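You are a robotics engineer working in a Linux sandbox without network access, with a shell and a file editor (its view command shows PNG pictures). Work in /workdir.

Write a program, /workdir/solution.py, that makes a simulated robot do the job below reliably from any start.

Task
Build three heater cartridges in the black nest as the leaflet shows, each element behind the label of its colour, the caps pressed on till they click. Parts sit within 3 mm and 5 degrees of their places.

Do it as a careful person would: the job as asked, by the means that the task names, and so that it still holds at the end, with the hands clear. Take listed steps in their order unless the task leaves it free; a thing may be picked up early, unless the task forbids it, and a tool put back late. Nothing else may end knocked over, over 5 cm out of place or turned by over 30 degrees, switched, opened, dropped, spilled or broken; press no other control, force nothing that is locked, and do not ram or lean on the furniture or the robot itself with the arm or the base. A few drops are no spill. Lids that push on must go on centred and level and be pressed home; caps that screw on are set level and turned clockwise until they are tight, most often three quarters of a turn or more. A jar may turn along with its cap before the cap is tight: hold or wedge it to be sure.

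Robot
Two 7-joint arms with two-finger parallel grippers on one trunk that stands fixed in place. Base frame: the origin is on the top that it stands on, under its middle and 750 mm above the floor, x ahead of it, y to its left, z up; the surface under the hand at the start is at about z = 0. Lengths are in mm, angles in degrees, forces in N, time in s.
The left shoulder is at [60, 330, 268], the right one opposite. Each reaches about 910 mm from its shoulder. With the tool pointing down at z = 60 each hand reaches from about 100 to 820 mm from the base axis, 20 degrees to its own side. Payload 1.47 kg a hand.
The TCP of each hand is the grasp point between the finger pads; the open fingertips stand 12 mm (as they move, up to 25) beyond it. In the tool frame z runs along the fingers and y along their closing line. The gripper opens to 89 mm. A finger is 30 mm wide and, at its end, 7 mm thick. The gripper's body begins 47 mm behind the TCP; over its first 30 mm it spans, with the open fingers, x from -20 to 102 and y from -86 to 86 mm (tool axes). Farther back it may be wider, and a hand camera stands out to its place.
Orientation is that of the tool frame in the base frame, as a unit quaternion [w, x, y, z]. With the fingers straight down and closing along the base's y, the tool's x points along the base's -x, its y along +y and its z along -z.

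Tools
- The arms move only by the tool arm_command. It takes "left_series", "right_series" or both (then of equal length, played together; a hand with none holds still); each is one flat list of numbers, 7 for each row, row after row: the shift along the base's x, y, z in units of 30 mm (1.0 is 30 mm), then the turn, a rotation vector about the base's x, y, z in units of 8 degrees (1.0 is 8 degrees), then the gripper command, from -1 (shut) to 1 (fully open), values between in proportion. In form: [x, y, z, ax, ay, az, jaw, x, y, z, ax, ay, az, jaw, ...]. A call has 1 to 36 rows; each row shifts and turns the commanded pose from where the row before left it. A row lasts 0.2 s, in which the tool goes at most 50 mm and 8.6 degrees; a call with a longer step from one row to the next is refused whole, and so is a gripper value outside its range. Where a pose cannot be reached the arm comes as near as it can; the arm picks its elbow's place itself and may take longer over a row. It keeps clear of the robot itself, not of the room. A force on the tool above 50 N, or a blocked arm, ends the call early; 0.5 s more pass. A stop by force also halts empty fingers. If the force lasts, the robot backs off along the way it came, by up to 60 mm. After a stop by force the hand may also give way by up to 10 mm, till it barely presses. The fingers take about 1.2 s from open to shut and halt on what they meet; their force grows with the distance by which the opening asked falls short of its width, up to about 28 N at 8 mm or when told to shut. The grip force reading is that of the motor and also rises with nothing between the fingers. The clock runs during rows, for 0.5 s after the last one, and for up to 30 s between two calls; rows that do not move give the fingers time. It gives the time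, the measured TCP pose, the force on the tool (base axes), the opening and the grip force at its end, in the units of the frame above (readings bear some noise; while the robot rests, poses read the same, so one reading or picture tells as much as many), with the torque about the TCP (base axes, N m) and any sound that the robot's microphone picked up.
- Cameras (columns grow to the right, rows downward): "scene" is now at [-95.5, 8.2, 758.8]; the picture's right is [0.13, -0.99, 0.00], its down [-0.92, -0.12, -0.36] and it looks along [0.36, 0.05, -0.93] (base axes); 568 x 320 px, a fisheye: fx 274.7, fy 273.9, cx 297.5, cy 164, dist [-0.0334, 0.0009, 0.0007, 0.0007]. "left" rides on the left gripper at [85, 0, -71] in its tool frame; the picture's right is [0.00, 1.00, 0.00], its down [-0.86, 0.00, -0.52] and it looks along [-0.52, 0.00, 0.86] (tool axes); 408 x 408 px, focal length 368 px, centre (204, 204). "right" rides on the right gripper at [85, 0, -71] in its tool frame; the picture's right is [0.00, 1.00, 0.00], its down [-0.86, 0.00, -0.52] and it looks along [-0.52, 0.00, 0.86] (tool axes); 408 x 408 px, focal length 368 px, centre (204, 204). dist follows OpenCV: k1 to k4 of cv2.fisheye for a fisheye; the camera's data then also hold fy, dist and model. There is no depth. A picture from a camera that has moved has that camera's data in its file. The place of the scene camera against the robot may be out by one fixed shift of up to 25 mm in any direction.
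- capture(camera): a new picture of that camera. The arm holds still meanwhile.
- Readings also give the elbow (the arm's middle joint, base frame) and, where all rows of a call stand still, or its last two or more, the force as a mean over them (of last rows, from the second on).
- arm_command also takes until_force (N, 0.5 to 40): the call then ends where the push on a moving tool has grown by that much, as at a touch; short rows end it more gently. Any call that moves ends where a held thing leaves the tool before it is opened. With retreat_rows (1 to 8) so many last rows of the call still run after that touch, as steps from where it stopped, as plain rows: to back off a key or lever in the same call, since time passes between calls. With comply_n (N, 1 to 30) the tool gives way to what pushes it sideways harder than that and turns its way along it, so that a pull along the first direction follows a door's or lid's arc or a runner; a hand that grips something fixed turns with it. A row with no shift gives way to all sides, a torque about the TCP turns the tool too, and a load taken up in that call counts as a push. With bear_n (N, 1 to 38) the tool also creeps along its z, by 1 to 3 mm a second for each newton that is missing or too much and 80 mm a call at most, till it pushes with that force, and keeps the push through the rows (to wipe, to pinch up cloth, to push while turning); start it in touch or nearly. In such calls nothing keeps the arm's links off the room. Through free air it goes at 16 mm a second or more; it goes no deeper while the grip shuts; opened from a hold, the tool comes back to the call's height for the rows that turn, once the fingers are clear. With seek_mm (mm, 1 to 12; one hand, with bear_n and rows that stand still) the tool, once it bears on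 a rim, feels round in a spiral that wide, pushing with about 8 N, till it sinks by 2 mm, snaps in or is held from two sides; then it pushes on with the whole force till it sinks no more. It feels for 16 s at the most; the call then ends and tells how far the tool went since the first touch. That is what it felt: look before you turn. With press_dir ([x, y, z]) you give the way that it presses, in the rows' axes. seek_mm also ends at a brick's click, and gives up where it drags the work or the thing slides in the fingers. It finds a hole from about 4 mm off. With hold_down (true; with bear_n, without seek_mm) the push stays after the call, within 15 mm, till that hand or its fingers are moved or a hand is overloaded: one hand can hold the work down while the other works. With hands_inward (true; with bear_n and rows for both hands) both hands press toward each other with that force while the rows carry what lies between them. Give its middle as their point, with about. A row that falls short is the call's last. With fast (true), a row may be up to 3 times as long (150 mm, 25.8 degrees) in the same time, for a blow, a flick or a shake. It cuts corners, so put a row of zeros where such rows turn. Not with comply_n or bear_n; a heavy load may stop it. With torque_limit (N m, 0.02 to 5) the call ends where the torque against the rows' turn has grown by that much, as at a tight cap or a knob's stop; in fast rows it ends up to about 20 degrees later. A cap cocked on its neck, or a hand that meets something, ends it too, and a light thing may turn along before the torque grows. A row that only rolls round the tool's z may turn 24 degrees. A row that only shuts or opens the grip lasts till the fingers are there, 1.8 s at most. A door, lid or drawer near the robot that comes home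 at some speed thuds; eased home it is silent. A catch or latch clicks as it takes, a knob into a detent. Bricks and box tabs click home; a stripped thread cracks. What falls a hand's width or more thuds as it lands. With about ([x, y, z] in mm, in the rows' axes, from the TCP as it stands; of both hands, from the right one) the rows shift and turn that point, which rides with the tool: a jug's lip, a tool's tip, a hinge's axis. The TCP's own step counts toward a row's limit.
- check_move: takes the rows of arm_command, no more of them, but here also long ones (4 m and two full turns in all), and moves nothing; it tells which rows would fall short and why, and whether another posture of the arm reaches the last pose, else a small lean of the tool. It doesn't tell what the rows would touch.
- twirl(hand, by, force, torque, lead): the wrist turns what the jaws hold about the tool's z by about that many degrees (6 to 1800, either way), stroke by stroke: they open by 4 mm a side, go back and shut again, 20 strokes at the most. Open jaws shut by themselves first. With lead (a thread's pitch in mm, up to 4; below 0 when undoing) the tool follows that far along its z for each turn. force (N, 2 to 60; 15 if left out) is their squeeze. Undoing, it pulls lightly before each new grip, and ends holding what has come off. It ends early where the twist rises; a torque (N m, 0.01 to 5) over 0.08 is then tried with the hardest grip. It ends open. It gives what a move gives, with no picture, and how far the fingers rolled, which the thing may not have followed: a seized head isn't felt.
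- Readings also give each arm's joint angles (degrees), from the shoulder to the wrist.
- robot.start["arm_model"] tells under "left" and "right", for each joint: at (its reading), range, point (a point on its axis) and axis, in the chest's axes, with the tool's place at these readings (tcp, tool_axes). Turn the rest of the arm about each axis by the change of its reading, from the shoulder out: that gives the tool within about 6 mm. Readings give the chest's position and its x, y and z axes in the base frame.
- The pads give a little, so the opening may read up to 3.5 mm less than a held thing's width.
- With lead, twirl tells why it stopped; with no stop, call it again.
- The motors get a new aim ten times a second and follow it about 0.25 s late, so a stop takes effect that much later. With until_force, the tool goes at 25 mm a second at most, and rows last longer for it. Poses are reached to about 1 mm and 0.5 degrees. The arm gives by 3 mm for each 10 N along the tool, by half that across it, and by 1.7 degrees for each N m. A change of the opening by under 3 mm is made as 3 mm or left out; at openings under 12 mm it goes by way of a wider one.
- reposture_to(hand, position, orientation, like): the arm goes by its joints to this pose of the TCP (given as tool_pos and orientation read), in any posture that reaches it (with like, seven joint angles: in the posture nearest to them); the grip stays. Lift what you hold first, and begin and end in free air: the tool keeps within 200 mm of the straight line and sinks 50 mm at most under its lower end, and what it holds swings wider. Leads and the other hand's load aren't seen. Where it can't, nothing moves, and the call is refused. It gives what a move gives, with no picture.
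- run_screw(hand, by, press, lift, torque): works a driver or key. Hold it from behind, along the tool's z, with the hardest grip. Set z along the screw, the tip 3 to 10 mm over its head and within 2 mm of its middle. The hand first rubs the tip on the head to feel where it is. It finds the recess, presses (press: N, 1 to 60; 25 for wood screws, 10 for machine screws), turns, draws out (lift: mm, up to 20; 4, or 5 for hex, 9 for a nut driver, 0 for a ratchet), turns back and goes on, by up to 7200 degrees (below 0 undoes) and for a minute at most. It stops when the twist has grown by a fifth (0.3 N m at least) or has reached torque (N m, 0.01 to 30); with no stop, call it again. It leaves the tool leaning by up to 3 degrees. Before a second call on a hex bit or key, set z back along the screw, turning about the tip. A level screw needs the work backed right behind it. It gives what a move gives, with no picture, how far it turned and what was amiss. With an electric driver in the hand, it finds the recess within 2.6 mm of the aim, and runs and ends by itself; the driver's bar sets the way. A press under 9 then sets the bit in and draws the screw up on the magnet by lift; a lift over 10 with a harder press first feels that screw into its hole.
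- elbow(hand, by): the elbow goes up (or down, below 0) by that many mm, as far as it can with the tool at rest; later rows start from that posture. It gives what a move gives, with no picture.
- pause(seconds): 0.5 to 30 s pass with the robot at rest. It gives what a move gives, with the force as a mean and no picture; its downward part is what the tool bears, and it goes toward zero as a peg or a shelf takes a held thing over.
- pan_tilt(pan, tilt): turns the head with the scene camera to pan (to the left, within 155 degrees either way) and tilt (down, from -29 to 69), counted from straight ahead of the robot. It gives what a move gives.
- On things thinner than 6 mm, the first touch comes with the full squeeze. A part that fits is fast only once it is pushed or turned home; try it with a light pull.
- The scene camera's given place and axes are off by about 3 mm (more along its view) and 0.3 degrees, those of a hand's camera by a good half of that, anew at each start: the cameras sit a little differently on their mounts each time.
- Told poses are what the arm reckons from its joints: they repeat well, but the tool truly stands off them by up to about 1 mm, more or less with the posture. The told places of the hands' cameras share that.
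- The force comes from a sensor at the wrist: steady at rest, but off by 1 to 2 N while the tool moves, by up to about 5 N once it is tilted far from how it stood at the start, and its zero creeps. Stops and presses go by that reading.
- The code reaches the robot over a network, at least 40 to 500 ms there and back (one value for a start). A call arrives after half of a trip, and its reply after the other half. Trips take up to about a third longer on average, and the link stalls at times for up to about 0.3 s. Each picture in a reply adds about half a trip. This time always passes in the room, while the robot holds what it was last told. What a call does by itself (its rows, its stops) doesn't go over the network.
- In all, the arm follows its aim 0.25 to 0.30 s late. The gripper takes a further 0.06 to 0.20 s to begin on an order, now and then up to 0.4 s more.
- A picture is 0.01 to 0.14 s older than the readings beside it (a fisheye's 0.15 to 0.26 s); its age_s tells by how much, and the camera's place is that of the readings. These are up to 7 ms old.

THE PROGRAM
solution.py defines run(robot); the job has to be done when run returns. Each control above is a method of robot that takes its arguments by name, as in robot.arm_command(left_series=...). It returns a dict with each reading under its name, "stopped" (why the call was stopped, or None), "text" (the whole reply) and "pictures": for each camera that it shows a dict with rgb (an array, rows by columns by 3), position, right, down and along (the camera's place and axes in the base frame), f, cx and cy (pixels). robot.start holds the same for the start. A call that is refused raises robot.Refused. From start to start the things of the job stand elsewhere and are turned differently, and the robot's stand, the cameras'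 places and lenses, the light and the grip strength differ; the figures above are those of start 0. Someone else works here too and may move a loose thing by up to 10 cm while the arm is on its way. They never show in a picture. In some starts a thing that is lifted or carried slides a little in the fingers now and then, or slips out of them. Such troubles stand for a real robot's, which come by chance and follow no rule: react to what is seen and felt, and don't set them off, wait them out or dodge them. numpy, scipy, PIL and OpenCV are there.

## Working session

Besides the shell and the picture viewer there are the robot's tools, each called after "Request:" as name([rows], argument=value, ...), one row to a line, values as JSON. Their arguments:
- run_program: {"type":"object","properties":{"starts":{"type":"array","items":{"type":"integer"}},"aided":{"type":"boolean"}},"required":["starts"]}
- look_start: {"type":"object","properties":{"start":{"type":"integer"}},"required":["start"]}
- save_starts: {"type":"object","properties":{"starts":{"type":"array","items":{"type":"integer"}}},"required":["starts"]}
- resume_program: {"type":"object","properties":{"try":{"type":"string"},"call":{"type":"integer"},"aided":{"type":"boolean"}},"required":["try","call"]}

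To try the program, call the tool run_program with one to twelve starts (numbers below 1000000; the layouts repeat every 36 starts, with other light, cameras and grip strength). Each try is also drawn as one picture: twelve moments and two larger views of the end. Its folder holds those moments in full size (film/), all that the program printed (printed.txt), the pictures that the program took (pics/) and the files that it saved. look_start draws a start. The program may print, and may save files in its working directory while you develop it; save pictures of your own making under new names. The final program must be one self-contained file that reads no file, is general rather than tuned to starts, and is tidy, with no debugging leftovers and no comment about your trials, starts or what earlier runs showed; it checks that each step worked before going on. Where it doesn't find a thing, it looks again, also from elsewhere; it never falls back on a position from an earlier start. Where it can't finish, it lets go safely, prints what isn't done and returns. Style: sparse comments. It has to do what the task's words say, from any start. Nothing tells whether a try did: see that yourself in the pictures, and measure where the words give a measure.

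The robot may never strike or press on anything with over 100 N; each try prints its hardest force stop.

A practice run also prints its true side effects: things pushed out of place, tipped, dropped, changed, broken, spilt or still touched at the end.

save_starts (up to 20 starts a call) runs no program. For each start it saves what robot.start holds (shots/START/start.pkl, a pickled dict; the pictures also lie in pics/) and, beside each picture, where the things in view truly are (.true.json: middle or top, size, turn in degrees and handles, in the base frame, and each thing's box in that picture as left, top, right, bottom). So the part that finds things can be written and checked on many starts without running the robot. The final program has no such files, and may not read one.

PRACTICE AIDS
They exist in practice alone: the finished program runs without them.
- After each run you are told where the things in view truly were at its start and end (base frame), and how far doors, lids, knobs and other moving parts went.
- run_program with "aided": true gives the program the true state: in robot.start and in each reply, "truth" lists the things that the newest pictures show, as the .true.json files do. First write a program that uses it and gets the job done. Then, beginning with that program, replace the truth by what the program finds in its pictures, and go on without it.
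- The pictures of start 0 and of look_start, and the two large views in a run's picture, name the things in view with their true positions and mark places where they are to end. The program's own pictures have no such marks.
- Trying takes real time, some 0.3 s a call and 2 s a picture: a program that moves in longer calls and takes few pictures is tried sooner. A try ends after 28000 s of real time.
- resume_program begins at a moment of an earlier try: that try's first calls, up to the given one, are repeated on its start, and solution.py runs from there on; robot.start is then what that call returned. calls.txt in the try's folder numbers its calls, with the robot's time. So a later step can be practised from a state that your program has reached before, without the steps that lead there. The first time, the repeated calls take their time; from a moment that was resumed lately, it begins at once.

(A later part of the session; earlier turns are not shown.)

```bash
cd /workdir && cat src/50_job.py
```

```text
# ---------------------------------------------------------------- grasps

GRIP_DEPTH = {"barrel": 22.0, "wick": 12.0, "seal": 6.8, "cap": 12.0, **dict.fromkeys(COLOURS, 14.0)}
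SQUEEZE = {"barrel": 8.0, "wick": 7.0, "seal": 6.0, "cap": 8.0, **dict.fromkeys(COLOURS, 8.0)}
HOVER, CARRY = 125.0, 100.0
PARK = {"left": 25.0, "right": -8.0}


@dataclass
class Grasp:
    arm: Arm
    part: Part
    yaw: float
    lean: float
    play: float = 18.0
    cost: float = 0.0

    @property
    def opening(self):
        return self.part.shape.grip_width + self.play

    @property
    def pose(self):
        """The hand round the part, its fingertips clear of the table."""
        part = self.part
        sin, cos = math.sin(math.radians(self.lean)), math.cos(math.radians(self.lean))
        if part.stance == "lying":
            spot = part.point(min(part.shape.height / 2, 28.0))
            wanted = spot[2] - 9
        else:
            wanted = part.middle[2] + part.shape.height / 2 - GRIP_DEPTH[part.kind]
            # a leaning hand has to reach past the middle of a flat part
            inset = np.clip(norm((part.middle - self.arm.chain.shoulder)[:2]) - BASE_KEEP_OUT - 15, 4, 10)
            spot = part.middle - min(self.lean, inset) * heading(self.yaw) * (wanted < 6)
        tips = at_height(spot, max(wanted, 1.2 + 15 * abs(sin)))
        return Pose(tips + tip_depth(part.shape.grip_width) * (sin * heading(self.yaw) + cos * UP), self.yaw, self.lean)

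    def hover(self, back=0.0):
        pose = self.pose
        return pose.moved(-pose.axes[:, 2] * max(HOVER - pose.at[2], 55) - back * heading(self.yaw))

    def room(self, bench):
        """How far the open hand keeps from other things on its way in and out."""
        points, pose = hand_points(self.opening), self.pose
        if (pose.at + points[points[:, 2] < -40] @ pose.axes.T)[:, 2].min() < 5:
            return -1.0
        return min(bench.room_at(points, p, [self.part]) for p in (pose, self.hover(), pose.moved(50 * UP)))


def grasp_choices(arm, part):
    """For each way round the part, its grasps with the preferred lean first, and what that way costs."""
    offset = part.middle - arm.chain.shoulder
    if part.stance == "lying":
        for side in [part] if part.shape.mouth or part.kind in COLOURS else [part, part.flipped()]:
            way = bearing(side.axis)
            yield [Grasp(arm, side, way, lean) for lean in (33, 29, 25)], 0
            yield [Grasp(arm, side, way + 180, lean) for lean in (-57, -61)], 30
            for yaw in (way, way + 180):
                yield [Grasp(arm, side, yaw, lean) for lean in (0, 10, 20, -15, -30)], 150
    else:
        leans = (30, 26) if part.stance == "inverted" else range(0, 40, 3)
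        for turned in range(-165, 166, 15):
            yield [Grasp(arm, part, bearing(offset) + turned, lean) for lean in leans], abs(turned) / 30


def grasps(arms, bench, part, play):
    found = []
    for arm in arms:
        if arm.chain.side * part.middle[1] < (-200 if part.middle[0] > 180 else -100):
            continue
        offset = (part.middle - arm.chain.shoulder)[:2]
        for choices, cost in grasp_choices(arm, part):
            for grasp in choices:
                grasp.play = play
                wrist = offset + 272 * math.sin(math.radians(grasp.lean)) * heading(grasp.yaw)[:2]
                if norm(wrist) < 210:
                    continue
                room = grasp.room(bench)
                joints = arm.chain.posture(grasp.pose) if room > 1.5 else None
                if joints is not None and arm.chain.posture(grasp.pose.moved(CARRY * UP)) is not None:
                    grasp.cost = (cost + 300 / (min(room, 25) + 2) + norm(offset) / 25 + 5 * arm.parked
                                  + abs(joints[6] - arm.joints[6]) / 45
                                  + (grasp.lean + 20) * (part.stance == "upright" and grasp.lean > 0))
                    found.append(grasp)
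                    if room > 10:
                        break
    return found


# ---------------------------------------------------------------- moving and looking

class Worker:
    """Gets the hands about and keeps track of what is on the table."""

    def __init__(self, robot):
        self.robot = robot
        self.arms = [Arm(robot, name) for name in HANDS]
        self.bench = Bench([arm.chain.shoulder for arm in self.arms])
        self.nests = {}

    def is_free(self, arm, start, goal):
        """Whether the hand and the elbow keep clear on the way that the joints take."""
        points, gaps = arm.outline()[::2], []
        lowest = min(arm.chain.forward(joints)[0][2] for joints in (start, goal)) - 50
        for joints in np.linspace(start, goal, 3 + int(np.abs(goal - start).max() / 5)):
            at, axes, _, _ = arm.chain.forward(joints)
            placed = at_height(at, max(at[2], lowest)) + points @ axes.T
            gaps.append((min(self.bench.clearance(placed), placed[:, 2].min() - 10), arm.chain.wall_gap(joints)))
        gaps = np.array(gaps)
        return bool(np.all(gaps >= np.minimum(14.0, np.minimum(gaps[0], gaps[-1]) - 2)))

    def routes(self, arm, goal):
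        """Lists of poses with their joint angles: straight to the goal, then by ever higher ways."""
        def raised(pose, radius, z):
            d = pose.at - arm.chain.shoulder
            return arm.around(max(norm(d[:2]), radius) if z < 300 else radius, np.clip(bearing(d), -100, 100),
                              max(pose.at[2], z), np.clip(wrap(pose.yaw - bearing(d)), -165, 165))

        def with_joints(*poses):
            return [(pose, arm.chain.posture(pose)) for pose in poses]

        yield with_joints(goal)
        for radius, z in ((290, 200), (340, 380)):
            first, last = raised(arm.pose, radius, z), raised(goal, radius, z)
            yield from (with_joints(last, goal), with_joints(first, goal), with_joints(first, last, goal))

    def swing_to(self, arm, goal):
        if arm.chain.posture(goal) is None:
            return False
        for route in self.routes(arm, goal):
            postures = [joints for _, joints in route]
            if all(joints is not None for joints in postures) and all(
                    self.is_free(arm, a, b) for a, b in zip([arm.joints] + postures, postures)):
                for pose, joints in route:
                    arrived = arm.swing(pose, joints)
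                    if not arrived:
                        break
                if arrived is not None or pose is goal:
                    return bool(arrived)
        log("no route", arm.pose, goal)
        return False

    def travel(self, arm, goal):
        """Brings a hand to a pose in free air, with the other one out of the way."""
        for other in self.arms:
            if other is not arm and not other.parked:
                self.park(other)
        return self.swing_to(arm, goal)

    def park(self, arm):
        pose = arm.around(290, PARK[arm.name], 330, np.clip(arm.chain.side * arm.joints[6], -90, 90))
        if not self.swing_to(arm, pose):
            arm.rise(380)
            if not self.swing_to(arm, pose):
                raise Trouble(f"the {arm.name} hand cannot get out of the way")
        arm.parked = True

    def look_round(self, radius, way):
        views = []
        for arm in self.arms:
            sense = math.copysign(1, arm.chain.side * arm.joints[6])
            for yaw in (135, 67.5, 0, -67.5, -135):
                if self.swing_to(arm, arm.around(radius, way * arm.chain.side, 330, sense * yaw)):
                    views.append(arm.look())
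        return views

    def survey(self):
        views, bench = [], self.bench
        for arm in self.arms:
            arm.asked = FULL_OPENING
            arm.rise(380)
        for radius, way in ((290, -14), (330, -30), (300, 0)):
            views += self.look_round(radius, way)
            bench.nest = find_nest(views + [View(self.robot.start["pictures"]["scene"], "scene")])
            if bench.nest is not None:
                break
        else:
            raise Trouble("the nest was not found")
        for view in views:
            bench.observe(view)
        for arm in self.arms:
            arm.chain.wall = bench.wall
        log("wall", bench.wall)
        for arm in self.arms[::-1]:
            views += self.calibrate(arm, [view for view in views if view.camera == arm.name])
        bench.parts, bench.nest = [], self.nests["left"]
        for view in views:
            bench.observe(self.arms[HANDS.index(view.camera)].locate(view))
        log("parts", [(p.kind, p.foot[:2].round().tolist(), round(float(p.score), 2)) for p in bench.parts], "MISSING", bench.missing())

    def calibrate(self, arm, earlier):
        nest, views = self.bench.nest, []
        way = bearing(nest.centre - arm.chain.shoulder)
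        for shots in (((250, 120), (135, 120), (135, 0), (135, -120)), ((160, 60), (160, 0), (160, -60))):
            sense = math.copysign(1, arm.chain.side * arm.joints[6])
            for z, yaw in shots:
                if self.travel(arm, Pose(at_height(nest.centre, z), way + sense * yaw)):
                    views.append(arm.look())
            if len(views) > 2:
                arm.match_camera(earlier + views)
                arm.mount, self.nests[arm.name], share = calibrate(views, nest)
                log("calibrated", arm.name, arm.mount, self.nests[arm.name], share, len(views))
                if share > 0.5:
                    return views
        raise Trouble(f"the {arm.name} camera does not show the nest clearly")

    def look_at(self, spot, toward):
        """Takes in a picture of the table round a spot, if it can be from the given side."""
        options = []
        for arm, yaw, aside, z in itertools.product(self.arms, range(0, 360, 30), (60, 120), (230, 320)):
            pose = Pose(at_height(spot + aside * heading(yaw), z), yaw)
            reach = norm((pose.at - arm.chain.shoulder)[:2])
            if 230 < reach < 560 and pose.at[0] > 120 and self.bench.room_at(arm.outline()[::2], pose) > 25:
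                options.append((abs(wrap(yaw - toward)) + aside / 2 + z / 2 + reach / 10 + 20 * arm.parked, arm, pose))
        for _, arm, pose in sorted(options, key=lambda o: o[0])[:12]:
            if self.travel(arm, pose):
                self.bench.observe(arm.look())
                log("looked at", spot, [(p.kind, p.stance, p.middle[:2].round().tolist(), round(float(p.score), 2)) for p in self.bench.near(spot, 200)], "MISSING", self.bench.missing())
                return

    def look_for(self, kinds, near=None):
        """Looks round a spot and then over the whole table till no part of these kinds is missing."""
        spots = [np.array([x, y, 0.0]) for x in (40, 220, 400, 540) for y in (-450, -270, -90, 90, 270, 450)]
        centre = self.bench.nest.centre if near is None else near
        spots.sort(key=lambda spot: norm(spot - centre))
        looks = [(centre, toward) for toward in (0, 120, 240)] + [(spot, 0) for spot in spots]
        for spot, toward in looks + [(spot, 135) for spot in spots]:
            if not set(kinds) & set(self.bench.missing()):
                return
            self.bench.upset = True
            self.look_at(spot, toward)


# ---------------------------------------------------------------- taking and putting down

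def tilt(part):
    """The lean at which the hand holds a part upright; the part is given in the tool's axes."""
    return -math.degrees(math.atan2(part.axis[0], -part.axis[2]))


def carrying(arm, foot, yaw):
    """The pose at which the held part stands upright on a point."""
    pose = Pose(np.zeros(3), yaw, tilt(arm.held))
    return pose.moved(foot - pose.axes @ arm.held.foot)


def in_hand(view, part, search):
    """Where a held part shows, if it can only shift across the fingers' length."""
    x, y, _ = view.tool_axes.T
    seen = refine(view, part.from_tool(view.tool_at, view.tool_axes), [3 * x, 3 * y], search=search)
    return seen.in_tool(view.tool_at, view.tool_axes)


class Handler(Worker):
    """Picks parts up and puts them down."""

    def __init__(self, robot):
        super().__init__(robot)
        self.failed = []

    def best_grasp(self, parts):
        def cost(grasp):
            return grasp.cost + 40 * sum(
                old.arm is grasp.arm and norm(old.part.middle - grasp.part.middle) < 10
                and abs(wrap(old.yaw - grasp.yaw)) < 25 and abs(old.lean - grasp.lean) < 5 for old in self.failed)

        for play in (18.0, 9.0):
            found = [grasp for part in parts for grasp in grasps(self.arms, self.bench, part, play)]
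            if found:
                return min(found, key=cost)
        return None

    def confirm(self, view, part):
        """The part as a close picture shows it, or None if it is not there."""
        bench = self.bench
        bench.parts = [p for p in bench.parts if p not in bench.near(part.middle, 8)]
        bench.observe(view)
        for seen in bench.near(part.middle, 12):
            if seen.kind == part.kind and seen.score > 0.5:
                log("confirm", part.kind, part.foot, seen.foot, seen.stance, round(float(seen.score), 2))
                return seen
        seen = refine_resting(view.without(behind_hand(view)), part, search=7.0)
        inside = np.nonzero(seen.silhouette(view, 0, view.size[::-1]))
        log("confirm by edges", part.kind, part.foot, seen.foot, round(seen.score, 2), len(inside[0]), [(p.kind, round(float(p.score), 2)) for p in bench.near(part.middle, 12)])
        if (len(inside[0]) < 200 or seen.score < 0.45 or np.mean(view.tints["table"][inside]) > 0.25
                or colour_match(view, seen, inside) < 0.7):
            return None
        seen = right_way_round(view, seen) if bench.upset else seen
        bench.parts = [p for p in bench.parts if p not in bench.near(seen.middle, 12)] + [seen]
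        return seen

    def pick(self, grasp):
        """Takes a part and lifts it; returns whether that worked."""
        arm, bench = grasp.arm, self.bench
        points = hand_points(grasp.opening)
        for back in (45, 20, 0):
            hover = grasp.hover(back)
            joints = arm.chain.posture(hover)
            if joints is not None and joints[3] < 172 and bench.room_at(points, hover) > 12:
                break
        log("pick", grasp.part.kind, grasp.part.stance, grasp.part.foot, arm.name, grasp.yaw, grasp.lean, "cost", grasp.cost, "back", back)
        if not self.travel(arm, hover):
            return False
        part = self.confirm(arm.look(), grasp.part)
        if part is None:
            self.look_for([grasp.part.kind], grasp.part.middle)
            return False
        entry = part
        if not part.shape.mouth and part.kind not in COLOURS and part.axis @ grasp.part.axis < 0:
            part = part.flipped()
        if angle_between(part.axis, grasp.part.axis) > 20:
            return False
        if part.stance == "lying":
            grasp.yaw += wrap(bearing(part.axis) - bearing(grasp.part.axis))
        grasp.part, arm.asked = part, grasp.opening
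        if grasp.room(bench) < 1 or not arm.can_follow(grasp.hover(), grasp.pose):
            return False
        arm.follow(grasp.hover(), rest=3)
        if not (arm.follow(grasp.pose, until_force=4.0) and self.close_on(arm, part)):
            arm.follow(grasp.hover())
            bench.upset = True
            bench.parts.remove(entry)
            self.look_for([part.kind], part.middle)
            return False
        bench.parts.remove(entry)
        arm.follow(arm.pose.moved(10 * UP), arm.pose.moved(CARRY * UP))
        return True

    def close_on(self, arm, part):
        """Shuts the fingers; opens them again unless the part sits between them as planned."""
        opening, width = arm.asked, part.shape.grip_width
        arm.grip(width - SQUEEZE[part.kind])
        if arm.grips and arm.opening < width + 2.5:
            view = arm.look()
            held = part.in_tool(view.tool_at, view.tool_axes)
            held.foot[1] = held.axis[1] = 0.0
            seen = in_hand(view, held, 5.0)
            log("held", held.foot, held.axis, "seen", seen.foot - held.foot, seen.score)
            if abs(seen.foot[0] - held.foot[0]) < 3 and seen.score > 0.3:
                arm.held, arm.held_as_seen = held, seen
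                return True
        arm.grip(opening)
        return False

    def has_slid(self, arm, view):
        before = arm.held_as_seen
        now = in_hand(view, before, 2.0)
        log("in hand", now.foot - before.foot, now.score, before.score, "w", arm.opening)
        return min(abs(now.foot[0] - part.foot[0]) for part in (before, arm.held)) > 1.2 or now.score < 0.6 * before.score

    def let_go(self, arm):
        width, arm.held = arm.held.shape.grip_width, None
        arm.grip(width + 12)
        if abs(arm.pose.lean) > 10:
            arm.follow(arm.pose.moved(-45 * arm.axes[:, 2]))
        arm.rise(HOVER)

    def places(self, arm):
        """Poses that put the held part on free table, upright if the hand can lean so far; best first."""
        lean = tilt(arm.held)
        if abs(lean) > 100:
            lean = wrap(lean - math.copysign(90, lean))
        if not -66 < lean < 40:
            lean = wrap(lean + 90) if lean < 0 else wrap(lean - 90)
        points = np.concatenate([hand_points(arm.held.shape.grip_width + 18), arm.held.surface()])
        options = []
        for radius, way, turned in itertools.product((245, 280, 320, 370, 420), range(-80, 41, 8), range(-135, 181, 45)):
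            spot = arm.around(radius, arm.chain.side * way, 0, turned, lean)
            part = arm.held.from_tool(np.zeros(3), spot.axes)
            pose = spot.moved(-at_height(part.middle, part.surface()[:, 2].min()))
            part = arm.held.from_tool(pose.at, pose.axes)
            room = self.bench.room_at(points[::2], pose)
            if room > 6 and on_table(part.middle):
                options.append((900 / min(room, 35) + norm(pose.at - arm.at) / 30 + abs(turned) / 60, pose, part))
        for _, pose, part in sorted(options, key=lambda o: o[0]):
            if all(arm.chain.posture(p) is not None for p in (pose, pose.moved(CARRY * UP))) and (
                    grasps([arm], self.bench, part, 18.0)):
                yield pose, part

    def set_aside(self, arm):
        """Puts the held part on a free place, from where it can be taken afresh."""
        for pose, part in itertools.islice(self.places(arm), 6):
            log("aside", pose, part.stance, part.middle)
            if not self.travel(arm, pose.moved(CARRY * UP)):
                continue
            arm.follow(pose.moved(25 * UP), until_force=3.0)
            arm.follow(pose.moved(-6 * UP), step=2.5, until_force=3.0)
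            log("set down at", arm.at[2] - pose.at[2])
            if arm.at[2] < pose.at[2] + 20:
                part.score = 0.6
                self.bench.parts.append(part)
                self.let_go(arm)
                return
            arm.rise(pose.at[2] + CARRY)
        raise Trouble(f"there is no free place for the {arm.held.kind}")


# ---------------------------------------------------------------- the job

STEPS = (("barrel",), COLOURS, ("wick",), ("seal",), ("cap",))
FLOOR, RIM, STEM_TIP = 6.0, 58.0, 76.0
ENTRY = {"barrel": NEST_TOP, "wick": STEM_TIP, "seal": STEM_TIP, "cap": STEM_TIP, **dict.fromkeys(COLOURS, RIM)}
# heights of a part's foot, as (low enough, aimed at): over the stem's tip, and in its place
THREADED = {"wick": (69.0, 66.0), "seal": (69.0, 66.0), "cap": (62.5, 60.5)}
INSERTED = {"barrel": (8.5, 1.0), "wick": (53.0, 26.0), "seal": (59.0, 52.0), "cap": (54.5, 47.0),
            **dict.fromkeys(COLOURS, (12.5, 5.0))}
STACK_HEIGHT = {"barrel": RIM, "wick": RIM, "seal": 62.7, "cap": 66.8, **dict.fromkeys(COLOURS, RIM)}
TRIES = 16


def find_socket(view, centre):
    rim = ring(SOCKET_R, 0.0, 60)
    points = centre + rim.points
    start = best_shift(view, points, rim.runs, shift_grid(3.0, 0.5))
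    x, share = fit_edges(lambda v: [(view, points + [v[0], v[1], 0], rim.runs, 0.15 * v[2])],
                         [*start[:2], 0], [9, 9, 3], (2.5, 1.5))
    return centre + [x[0], x[1], 0] if share > 0.5 else centre


def find_barrel(view, centre):
    return refine(view, Part("barrel", at_height(centre, FLOOR), UP), LEVEL, search=3.0, lowest=45.0)


def find_stem(view, centre, colour):
    return refine(view, Part(colour, at_height(centre, FLOOR + 4), UP), LEVEL, search=2.5, lowest=55.0)


def shows_seated(view, centre, colour, kind):
    """Whether a picture shows a barrel, an element or a wick in its place."""
    view = view.without(behind_hand(view))
    barrel = find_barrel(view, centre)
    stem = find_stem(view, barrel.foot, colour)
    tip = view.project(np.array([stem.point(h) for h in np.linspace(52, 65, 14)]))
    coloured = np.mean(view.sample(tip, view.tints[colour].astype(np.float32)))

    def light(radius, z):
        points = at_height(barrel.foot, z) + ring(radius, 0.0, 36).points
        points = points[np.argsort(np.linalg.norm(points - view.place, axis=1))[:18]]
        return np.median(view.sample(view.project(points), view.tints["light"]))

    filled = light(8.0, 55.0) / light(14.5, RIM)
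    log("SEATED?", kind, "barrel", barrel.foot - centre, round(barrel.score, 2), "stem", round(stem.score, 2), round(float(coloured), 2), "filled", round(float(filled), 2))
    if kind == "barrel":
        return barrel.score > 0.45 and norm((barrel.foot - centre)[:2]) < 2.5
    return coloured > 0.6 and (kind != "wick" or filled > 0.65)


class Job(Handler):
    def nest_pose(self, arm, i):
        """A pose over a socket from which the camera sees past the held part."""
        centre = self.nests[arm.name].socket(i)
        way, body, options = bearing(centre - arm.chain.shoulder), hand_points(50), []
        for turned in range(-150, 151, 15):
            pose = carrying(arm, at_height(centre - 30 * heading(way + turned), CARRY), way + turned)
            room = self.bench.room_at(body[body[:, 2] < -40], carrying(arm, at_height(centre, FLOOR + 20), way + turned))
            options.append((300 / np.clip(room, 0.1, 30) + abs(turned - arm.chain.side * arm.joints[6]) / 45, pose))
        return [pose for _, pose in sorted(options, key=lambda o: o[0])]

    def lower(self, arm, aim, yaw, enough, goal):
        """Lowers the held part's foot toward a goal height, feeling for the way if it catches too soon."""
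        soft = arm.held.kind in ("wick", "seal")
        if arm.load.foot[2] > goal + 5:
            arm.follow(carrying(arm, at_height(aim, arm.held.from_tool(arm.at, arm.axes).foot[2]), yaw), rest=1)
            arm.follow(carrying(arm, at_height(aim, goal), yaw), step=3.0, until_force=5.0 if soft else 12.0)
            log("STOP", arm.held.kind, arm.load.foot - at_height(aim, 0), "tips", arm.tips_height)
        for width in (2.0, 3.5):
            if arm.load.foot[2] > enough:
                arm.bear(4.0 if soft else 8.0, seek_mm=width)
                log("SEEK", arm.held.kind, arm.load.foot - at_height(aim, 0), "tips", arm.tips_height)
        return arm.load.foot[2] <= enough

    def insert(self, arm, i):
        """Brings the held part into its place and lets go; if that fails, it stays in the hand."""
        kind, nest = arm.held.kind, self.nests[arm.name]
        if not any(self.travel(arm, pose) for pose in self.nest_pose(arm, i)[:4]):
            return False
        view, yaw = arm.look(), arm.pose.yaw
        if self.has_slid(arm, view):
            return False
        view = view.without(behind_hand(view))
        if kind == "barrel":
            first = last = find_socket(view, nest.socket(i))
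        else:
            barrel = find_barrel(view, nest.socket(i))
            first = last = barrel.foot if barrel.score > 0.4 else nest.socket(i)
            if kind in THREADED:
                stem = find_stem(view, last, nest.colours[i])
                first = stem.foot if stem.score > 0.4 else last
        log("aim", (last - nest.socket(i))[:2], (first - last)[:2])
        arm.clicked = False
        arm.follow(*(carrying(arm, at_height(first, z), yaw) for z in (CARRY - 5, ENTRY[kind] + 8)), step=12)
        if (kind not in THREADED or self.lower(arm, first, yaw, *THREADED[kind])) and self.lower(arm, last, yaw, *INSERTED[kind]):
            self.let_go(arm)
            return True
        arm.rise(arm.at[2] + CARRY - arm.load.foot[2])
        return False

    def touch(self, arm, i):
        """Sets the fingertips on a stack, one on each side of the stem; returns its height."""
        arm.asked = 19.0
        pose = Pose(at_height(self.nests[arm.name].socket(i), HOVER), arm.pose.yaw)
        arm.follow(pose, rest=4)
        arm.follow(replace(pose, at=at_height(pose.at, 72 + tip_depth(19))), until_force=3.0)
        if arm.tips_height < 73.5:
            arm.follow(replace(pose, at=at_height(pose.at, 52 + tip_depth(19))), step=2.0, until_force=3.0)
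        log("TOUCH", arm.tips_height)
        return arm.tips_height

    def press_home(self, arm):
        """Presses on a cap that the fingertips touch, harder till it clicks."""
        for force in (25.0, 38.0, 38.0):
            if not arm.clicked:
                arm.bear(force)
                log("PRESS", force, arm.tips_height, arm.read("force"), arm.clicked)
        for force in (42.0, 47.0):
            if not arm.clicked:
                arm.follow(arm.pose.moved(-0.3 * (force - arm.read("force")[2]) * UP), step=1.0, rest=3)
                log("PRESS", force, arm.tips_height, arm.read("force"), arm.clicked)
        return arm.clicked

    def is_seated(self, arm, i, kind):
        """Checks a part that was left in a socket; seals and caps are pressed down."""
        nest = self.nests[arm.name]
        if kind not in ("seal", "cap") and shows_seated(arm.look(), nest.socket(i), nest.colours[i], kind):
            return True
        if self.touch(arm, i) > STACK_HEIGHT[kind] + 2:
            arm.bear(6.0)
        seated = abs(arm.tips_height - STACK_HEIGHT[kind]) < 2.5
        if seated and kind == "cap":
            seated = self.press_home(arm)
        arm.rise(HOVER)
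        if seated and kind not in ("seal", "cap"):
            arm.grip(45.0)
            seated = shows_seated(arm.look(), nest.socket(i), nest.colours[i], kind)
        return seated

    def choose(self, kinds):
        """A grasp for one of the parts that are due, or for a part that is in their way."""
        bench = self.bench
        if not any(bench.loose(kind) for kind in kinds):
            self.look_for(kinds)
        parts = [part for kind in kinds for part in bench.loose(kind)]
        if not parts:
            raise Trouble("a part was not found: " + ", ".join(k for k in kinds if bench.wanted(k)))
        grasp = self.best_grasp(parts) or self.best_grasp([p for part in parts for p in bench.near(part.middle, 110)])
        if grasp is None:
            raise Trouble(f"the {parts[0].kind} is out of reach")
        return grasp

    def add_part(self, level):
        """One attempt at the next part of a step."""
        bench, grasp = self.bench, self.choose(STEPS[level])
        arm, kind, i = grasp.arm, grasp.part.kind, None
        try:
            if not self.pick(grasp):
                self.failed.append(grasp)
                return
            if kind in STEPS[level] and abs(tilt(arm.held)) < 4 and grasp.part.stance == "upright":
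                i = min((i for i in range(3) if len(bench.built[i]) == level and (level != 1 or bench.nest.colours[i] == kind)),
                        key=lambda i: norm(bench.nest.socket(i) - arm.chain.shoulder))
            if i is None or not self.insert(arm, i):
                self.set_aside(arm)
                return
            last_seen = bench.nest.socket(i)
        except Dropped:
            last_seen, arm.held, bench.upset = arm.load.middle, None, True
            log("DROPPED", kind, last_seen)
            arm.grip(SHAPES[kind].grip_width + 12)
            arm.rise(HOVER)
        if i is not None and norm((last_seen - bench.nest.socket(i))[:2]) < 15 and self.is_seated(arm, i, kind):
            bench.built[i].append(kind)
            log("BUILT", kind, i)
        else:
            self.look_for([kind], last_seen)

    def build(self):
        self.survey()
        if self.bench.missing():
            self.look_for(self.bench.missing())
        for level, kinds in enumerate(STEPS):
            for _ in range(TRIES):
                if any(self.bench.wanted(kind) for kind in kinds):
                    self.add_part(level)
            if any(self.bench.wanted(kind) for kind in kinds):
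                raise Trouble("too many attempts failed")

    def clear_hands(self):
        """Puts down what is held, and takes both hands away."""
        for arm in self.arms:
            try:
                if arm.held is not None:
                    self.set_aside(arm)
            except (Trouble, Dropped):
                arm.held = None
                arm.follow(arm.pose.moved(-2 * CARRY * UP), until_force=3.0)
                arm.grip(arm.opening + 15)
            if not arm.parked:
                arm.rise(HOVER)
                self.park(arm)


def run(robot):
    job = Job(robot)
    for step in (job.build, job.clear_hands):
        try:
            step()
        except (Trouble, robot.Refused) as trouble:
            print("Stopped:", trouble)
            log("TROUBLE", trouble)
    left = [f"{job.bench.wanted(kind)} x {kind}" for kind in STOCK if job.bench.wanted(kind)]
    print("Not done: still to be fitted are " + ", ".join(left) if left else "All three cartridges are built.")
```

```bash
cd /workdir && cat dev/dbg.py; cat dev/x_topple.py; cat dev/sm.sh; cat dev/ld.py; cat dev/plan.py
```

```text
import pickle, time as _time, traceback
np.set_printoptions(suppress=True, linewidth=250, precision=2)
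_LOG = []
_N = [0]
_T0 = _time.time()
def log(*a):
    with open("log.txt", "a") as f:
        f.write(" ".join(str(round(x, 2)) if isinstance(x, float) else str(x) for x in a) + "\n")
def extra(reading):
    lines = [l for l in reading["text"].split("\n") if not l.startswith(("t:", "left_", "right_", "chest", "head", "left joints", "right joints"))]
    return " | ".join(l[:150].replace("the force on the tool changed by as much as was asked; the commanded pose now lies on the row's line, as far along as the", "TOUCH") for l in lines)
def keep(view):
    _N[0] += 1
    log("PIC", _N[0], view.camera)
    h = view.held
    with open("views.pkl", "ab") as f:
        pickle.dump(dict(n=_N[0], place=view.told_place, mount=(view.place, view.axes), drift=view.drift, read_pose=view.read_pose, tool_at=view.tool_at, tool_axes=view.tool_axes, opening=view.opening,
                         held=None if h is None else (h.kind, h.foot.copy(), h.axis.copy())), f)
_run = run
def run(robot):
    try:
        _run(robot)
    except Exception:
        log(traceback.format_exc()); print(traceback.format_exc()[-700:])
    log("real", _time.time() - _T0)

_Job = Job
class LayJob(_Job):
    """lays one part of each kind down (barrel and cap also upside down), then runs the job"""
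    def survey(self):
        super().survey()
        bench = self.bench
        for kind, times in (("barrel", 1), ("barrel", 2), ("red", 1), ("wick", 1), ("cap", 2), ("seal", 1)):
            parts = [p for p in bench.loose(kind) if p.stance == "upright" and not getattr(p, "done", 0)]
            for n in range(times):
                for attempt in range(3):
                    fl = [p.flipped() for p in parts]
                    G = [g for p in (fl if n == 0 else parts) for g in grasps(self.arms, bench, p, 18.0)]
                    if not G: break
                    g = min(G, key=lambda g: g.cost + 50 * attempt * np.random.rand())
                    if n == 0: g.part = g.part.flipped()
                    if self.pick(g): break
                if not G or g.arm.held is None: log("XFAIL", kind, n); break
                g.arm.held = g.arm.held.flipped()
                self.set_aside(g.arm)
                bench.parts[-1] = bench.parts[-1].flipped(); parts = [bench.parts[-1]]
                log("XLAID", kind, n, parts[0].middle, parts[0].axis)
        bench.parts = []
        self.look_for(list(STOCK))
        log("XFOUND", [(p.kind, p.stance, p.middle[:2].round().tolist(), round(float(p.score), 2)) for p in bench.parts])
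class DropJob(_Job):
    """lets the first part of each kind fall while it is carried"""
    seen = set()
    def insert(self, arm, i):
        kind = "e" if arm.held.kind in COLOURS else arm.held.kind
        if kind not in self.seen:
            self.seen.add(kind)
            way = unit(at_height(self.bench.nest.socket(i) - arm.at, 0))
            rows = arm.rows([arm.pose.moved(way * 40)], 10.0)
            back = arm.rows([arm.pose.moved(-way * 60)], 20.0)
            still = [[0.0] * 6 + rows[0][6:]]
            arm.send(back)
            arm.asked = arm.opening + 8
            rows = arm.rows([arm.pose.moved(way * 100)], 20.0)
            held, arm.held = arm.held, None
            arm.send(rows)
            arm.held = held
            raise Dropped(arm)
        return super().insert(arm, i)
def Job(robot):
    p = [round(v) for v in robot.start["left_tool_pos"]]
    near = lambda q: norm(np.array(p) - q) < 3
    return (LayJob if near([374, 114, 315]) else DropJob if near([361, 152, 328]) or near([407, 495, 255]) else _Job)(robot)
#!/bin/sh
# key events of a run's log
grep -E "^(pick|confirm by|STOP|SEEK|TOUCH|PRESS|SEATED|DROPPED|looked|aside|set down|TROUBLE|no route|refused|check|parts|mouth|in hand|held|real|Traceback)|heard|left the|slip" $1/log.txt | sed -e 's/np.float64//g' -e 's/  */ /g' | cut -c1-${2:-150}
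import sys,json,glob,cv2,numpy as np
sys.path.insert(0,'/workdir')
np.set_printoptions(suppress=True,linewidth=200,precision=2)
import lib
def load(f):
    d=json.load(open(f.replace('.png','.json'))); d['rgb']=cv2.imread(f)[...,::-1].copy()
    v=lib.View(d,f.split('_')[-1][:-4]); v.file=f; return v
def draw(v,pts_list,s=2,crop=None):
    im=cv2.resize(v.rgb[...,::-1].astype(np.uint8),None,fx=s,fy=s,interpolation=cv2.INTER_CUBIC)
    for P,c in zip(pts_list,[(0,255,0),(255,0,255),(0,255,255),(255,255,0)]*20):
        for u in v.project(P): 
            x,y=((u+.5)*s-.5).round().astype(int)
            if 0<=x<im.shape[1]-1 and 0<=y<im.shape[0]-1: im[y:y+2,x:x+2]=c
    if crop is not None:
        c,h=crop; x,y=(np.clip(v.project(c),h,v.size-h)*s).astype(int); im=im[y-h*s:y+h*s,x-h*s:x+h*s]
    return im
def sheet(ims,cols,f='/workdir/v/a.png'):
    h=max(i.shape[0] for i in ims);w=max(i.shape[1] for i in ims); rows=(len(ims)+cols-1)//cols
    o=np.zeros((rows*h,cols*w,3),np.uint8)
    for k,i in enumerate(ims): r,c=divmod(k,cols);o[r*h:r*h+i.shape[0],c*w:c*w+i.shape[1]]=i
    cv2.imwrite(f,o)
KN={'cartridge barrel':'barrel','wick tube':'wick','silicone seal':'seal','end cap':'cap','red heater element':'red','yellow heater element':'yellow','blue heater element':'blue'}
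def truth(s):
    T={}
    for c in ['scene','left','right']:
        for t in json.load(open(f'/workdir/shots/{s%36}/pics/000_{c}.true.json'))['things']:
            if t['name'] in KN: T[(KN[t['name']],tuple(t['centre']))]=1
    return [(k,np.array(c)) for k,c in T]

CAM_AT=np.array([85.,0,-71]); CAM_AX=np.array([[0,1,0],[-.857,0,-.515],[-.515,0,.857]])
def hand(v,opening=88.7):
    if v.camera!='scene':
        v.tool_axes=v.told_axes.T@CAM_AX; v.tool_at=v.told_place-v.tool_axes@CAM_AT; v.opening=opening
    return v

import pickle
def run_views(d):
    fs=[f for f in sorted(glob.glob(f'{d}/pics/*.png'),key=lambda f:int(f.split('/')[-1].split('_')[0])) if not f.split('/')[-1].startswith('000') and 'scene' not in f]
    M=[]
    with open(f'{d}/views.pkl','rb') as f:
        while True:
            try: M.append(pickle.load(f))
            except EOFError: break
    V=[]
    for m in M:
        while True:
            f=fs.pop(0); p=json.load(open(f.replace('.png','.json')))['position']
            if np.linalg.norm(np.array(p)-m['place'])<.5: break
        v=load(f); v.place,v.axes=m['mount']; v.tool_at,v.tool_axes,v.opening=m['tool_at'],m['tool_axes'],m['opening']
        v.held=None if m['held'] is None else lib.Part(*m['held']); v.n=m['n']; v.drift=m.get('drift',np.zeros(3)); v.read_pose=m.get('read_pose'); V.append(v)
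    return V
# offline: can every part of every layout be grasped; start swings against the wall
from ld import *
import pickle,time
from dataclasses import replace
class R: pass
W=[759,690,546,702,651,645,603,645,645,546,630,705,540,633,636,606,558,702,750,645,651,606,735,657,699,696,726,609,624,591,705,549,555,546,636,585]
for s in map(int,sys.argv[1:]) if sys.argv[1:] else range(36):
    r=R(); r.start=pickle.load(open(f'/workdir/shots/{s}/start.pkl','rb'))
    j=lib.Job(r); b=j.bench; a=j.arms[1]
    p=replace(a.pose,at=lib.at_height(a.at,380)); q0=a.chain.solve(p,a.joints)
    g=a.chain.posture(a.around(290,14,330,np.sign(a.chain.side*a.joints[6])*135))
    b.wall=-W[s]+8
    for x in j.arms: x.chain.wall=b.wall
    gaps=[round(a.chain.wall_gap(a.joints)),round(min(a.chain.wall_gap(q) for q in np.linspace(q0,g,20)))]
    b.nest=lib.find_nest([load(f'/workdir/shots/{s}/pics/000_scene.png')]); b.room=540.-b.cells[...,0]
    b.parts=[lib.resting(k,c) for k,c in truth(s)]
    bad=[];t=time.time()
    for p in b.parts:
        G=j.best_grasp([p])
        if G is None: bad.append((p.kind,p.foot[:2].round().tolist(),None))
        elif G.cost>70 or G.inset<10: bad.append((p.kind,p.foot[:2].round().tolist(),G.arm.name,G.lean,G.inset,round(G.room(b))))
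    print(s,gaps,len(b.parts),round(time.time()-t),bad,flush=True)
```

```bash
cd /workdir && sh dev/sm.sh runs/016_start0 220 | tail -30; echo ------; sh dev/sm.sh runs/016_start7 220 | tail -30
```

```text
mouth barrel lying 0.91 0.04
mouth barrel lying 0.91 0.07
mouth cap lying 0.91 0.11
held [-25.83 0. 33.81] [ 0.84 0. -0.55] seen [ 0.04 -0.46 0. ] 0.5
aside Pose(at=array([461.88, 273.63, 40.09]), yaw=-8.0, lean=-56.97416880655747) upright [476.01 271.65 26. ]
refused Pose(at=array([461.88, 273.63, 140.09]), yaw=-8.0, lean=-56.97416880655747) [ 8.01 5.95 -0.01 174.48 -0. -57.41 0.01] it found no way there; nothing moved
aside Pose(at=array([408.85, 240.59, 40.09]), yaw=-61.0, lean=-56.97416880655747) upright [415.77 228.11 26. ]
refused Pose(at=array([408.85, 240.59, 140.09]), yaw=-61.0, lean=-56.97416880655747) [ -9.36 -16.35 -0.97 162.52 84.1 52.74 -138.59] it found no way there; nothing moved
aside Pose(at=array([456.91, 226.81, 40.09]), yaw=-61.0, lean=-56.97416880655747) upright [463.83 214.33 26. ]
refused Pose(at=array([456.91, 226.81, 140.09]), yaw=-61.0, lean=-56.97416880655747) [ -4.71 -7.18 -0.85 153.66 88.24 50.22 -138.82] it found no way there; nothing moved
aside Pose(at=array([417.91, 290. , 40.09]), yaw=-53.0, lean=-56.97416880655747) upright [426.5 278.61 26. ]
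refused Pose(at=array([417.91, 290. , 140.09]), yaw=-53.0, lean=-56.97416880655747) [ -17.36 -16.35 -0.97 162.52 84.1 52.74 -138.59] it found no way there; nothing moved
aside Pose(at=array([419.7 , 241.83, 40.09]), yaw=-106.0, lean=-56.97416880655747) upright [415.77 228.11 26. ]
refused Pose(at=array([419.7 , 241.83, 140.09]), yaw=-106.0, lean=-56.97416880655747) [ -13.32 10.16 -0.3 131.25 47.72 80.38 -146.65] it found no way there; nothing moved
aside Pose(at=array([368.4 , 296.96, 40.09]), yaw=-53.0, lean=-56.97416880655747) upright [376.99 285.56 26. ]
refused Pose(at=array([368.4 , 296.96, 140.09]), yaw=-53.0, lean=-56.97416880655747) [ -24.52 -26.91 -1. 171. 77.12 56.94 -136.85] it found no way there; nothing moved
TROUBLE there is no free place for the barrel
aside Pose(at=array([461.88, 273.63, 40.09]), yaw=-8.0, lean=-56.97416880655747) upright [476.01 271.65 26. ]
refused Pose(at=array([461.88, 273.63, 140.09]), yaw=-8.0, lean=-56.97416880655747) [ 8.01 5.95 -0.01 174.48 -0. -57.41 0.01] it found no way there; nothing moved
aside Pose(at=array([408.85, 240.59, 40.09]), yaw=-61.0, lean=-56.97416880655747) upright [415.77 228.11 26. ]
refused Pose(at=array([408.85, 240.59, 140.09]), yaw=-61.0, lean=-56.97416880655747) [ -9.36 -16.35 -0.97 162.52 84.1 52.74 -138.59] it found no way there; nothing moved
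aside Pose(at=array([456.91, 226.81, 40.09]), yaw=-61.0, lean=-56.97416880655747) upright [463.83 214.33 26. ]
refused Pose(at=array([456.91, 226.81, 140.09]), yaw=-61.0, lean=-56.97416880655747) [ -4.71 -7.18 -0.85 153.66 88.24 50.22 -138.82] it found no way there; nothing moved
aside Pose(at=array([417.91, 290. , 40.09]), yaw=-53.0, lean=-56.97416880655747) upright [426.5 278.61 26. ]
refused Pose(at=array([417.91, 290. , 140.09]), yaw=-53.0, lean=-56.97416880655747) [ -17.36 -16.35 -0.97 162.52 84.1 52.74 -138.59] it found no way there; nothing moved
aside Pose(at=array([419.7 , 241.83, 40.09]), yaw=-106.0, lean=-56.97416880655747) upright [415.77 228.11 26. ]
refused Pose(at=array([419.7 , 241.83, 140.09]), yaw=-106.0, lean=-56.97416880655747) [ -13.32 10.16 -0.3 131.25 47.72 80.38 -146.65] it found no way there; nothing moved
aside Pose(at=array([368.4 , 296.96, 40.09]), yaw=-53.0, lean=-56.97416880655747) upright [376.99 285.56 26. ]
refused Pose(at=array([368.4 , 296.96, 140.09]), yaw=-53.0, lean=-56.97416880655747) [ -24.52 -26.91 -1. 171. 77.12 56.94 -136.85] it found no way there; nothing moved
real 986.56
------
mouth cap lying -0.55 0.22
mouth cap lying 0.51 0.22
mouth barrel lying 0.9 0.21
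held [-18.88 0. 33.11] [ 0.84 0. -0.54] seen [ 0.03 -2.06 0. ] 0.42
aside Pose(at=array([ 199.35, -101.22, 33.83]), yaw=11.0, lean=-57.10631139671561) upright [216.57 -97.87 20. ]
refused Pose(at=array([ 199.35, -101.22, 133.83]), yaw=11.0, lean=-57.10631139671561) [ 98.74 -34.87 0.96 177.25 -69.06 63.28 136.93] it found no way there; nothing moved
aside Pose(at=array([ 313.8 , -415.69, 33.83]), yaw=29.0, lean=-57.10631139671561) upright [ 329.15 -407.18 20. ]
refused Pose(at=array([ 313.8 , -415.69, 133.83]), yaw=29.0, lean=-57.10631139671561) [ -58.72 -34.83 -0.96 177.24 69.08 63.25 -136.96] it found no way there; nothing moved
aside Pose(at=array([ 362.87, -385.1 , 33.83]), yaw=37.0, lean=-57.10631139671561) upright [ 376.89 -374.54 20. ]
refused Pose(at=array([ 362.87, -385.1 , 133.83]), yaw=37.0, lean=-57.10631139671561) [ -41.52 -25.27 -0.99 171.01 77.53 57.28 -138.99] it found no way there; nothing moved
aside Pose(at=array([ 299.41, -450.18, 33.83]), yaw=21.0, lean=-57.10631139671561) upright [ 315.79 -443.89 20. ]
refused Pose(at=array([ 299.41, -450.18, 133.83]), yaw=21.0, lean=-57.10631139671561) [ -66.72 -34.83 -0.96 177.24 69.08 63.25 -136.96] it found no way there; nothing moved
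aside Pose(at=array([ 417.59, -342.41, 33.83]), yaw=45.0, lean=-57.10631139671561) upright [ 430. -330. 20.]
refused Pose(at=array([ 417.59, -342.41, 133.83]), yaw=45.0, lean=-57.10631139671561) [ -26.16 -14.97 -0.96 162.56 84.62 53.15 -140.51] it found no way there; nothing moved
aside Pose(at=array([ 352.25, -426.71, 33.83]), yaw=29.0, lean=-57.10631139671561) upright [ 367.6 -418.2 20. ]
refused Pose(at=array([ 352.25, -426.71, 133.83]), yaw=29.0, lean=-57.10631139671561) [ -49.52 -25.27 -0.99 171.01 77.53 57.28 -138.99] it found no way there; nothing moved
TROUBLE there is no free place for the wick
aside Pose(at=array([ 199.35, -101.22, 33.83]), yaw=11.0, lean=-57.10631139671561) upright [216.57 -97.87 20. ]
refused Pose(at=array([ 199.35, -101.22, 133.83]), yaw=11.0, lean=-57.10631139671561) [ 98.74 -34.87 0.96 177.25 -69.06 63.28 136.93] it found no way there; nothing moved
aside Pose(at=array([ 313.8 , -415.69, 33.83]), yaw=29.0, lean=-57.10631139671561) upright [ 329.15 -407.18 20. ]
refused Pose(at=array([ 313.8 , -415.69, 133.83]), yaw=29.0, lean=-57.10631139671561) [ -58.72 -34.83 -0.96 177.24 69.08 63.25 -136.96] it found no way there; nothing moved
aside Pose(at=array([ 362.87, -385.1 , 33.83]), yaw=37.0, lean=-57.10631139671561) upright [ 376.89 -374.54 20. ]
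refused Pose(at=array([ 362.87, -385.1 , 133.83]), yaw=37.0, lean=-57.10631139671561) [ -41.52 -25.27 -0.99 171.01 77.53 57.28 -138.99] it found no way there; nothing moved
aside Pose(at=array([ 299.41, -450.18, 33.83]), yaw=21.0, lean=-57.10631139671561) upright [ 315.79 -443.89 20. ]
refused Pose(at=array([ 299.41, -450.18, 133.83]), yaw=21.0, lean=-57.10631139671561) [ -66.72 -34.83 -0.96 177.24 69.08 63.25 -136.96] it found no way there; nothing moved
aside Pose(at=array([ 417.59, -342.41, 33.83]), yaw=45.0, lean=-57.10631139671561) upright [ 430. -330. 20.]
refused Pose(at=array([ 417.59, -342.41, 133.83]), yaw=45.0, lean=-57.10631139671561) [ -26.16 -14.97 -0.96 162.56 84.62 53.15 -140.51] it found no way there; nothing moved
aside Pose(at=array([ 352.25, -426.71, 33.83]), yaw=29.0, lean=-57.10631139671561) upright [ 367.6 -418.2 20. ]
refused Pose(at=array([ 352.25, -426.71, 133.83]), yaw=29.0, lean=-57.10631139671561) [ -49.52 -25.27 -0.99 171.01 77.53 57.28 -138.99] it found no way there; nothing moved
real 1048.15
```

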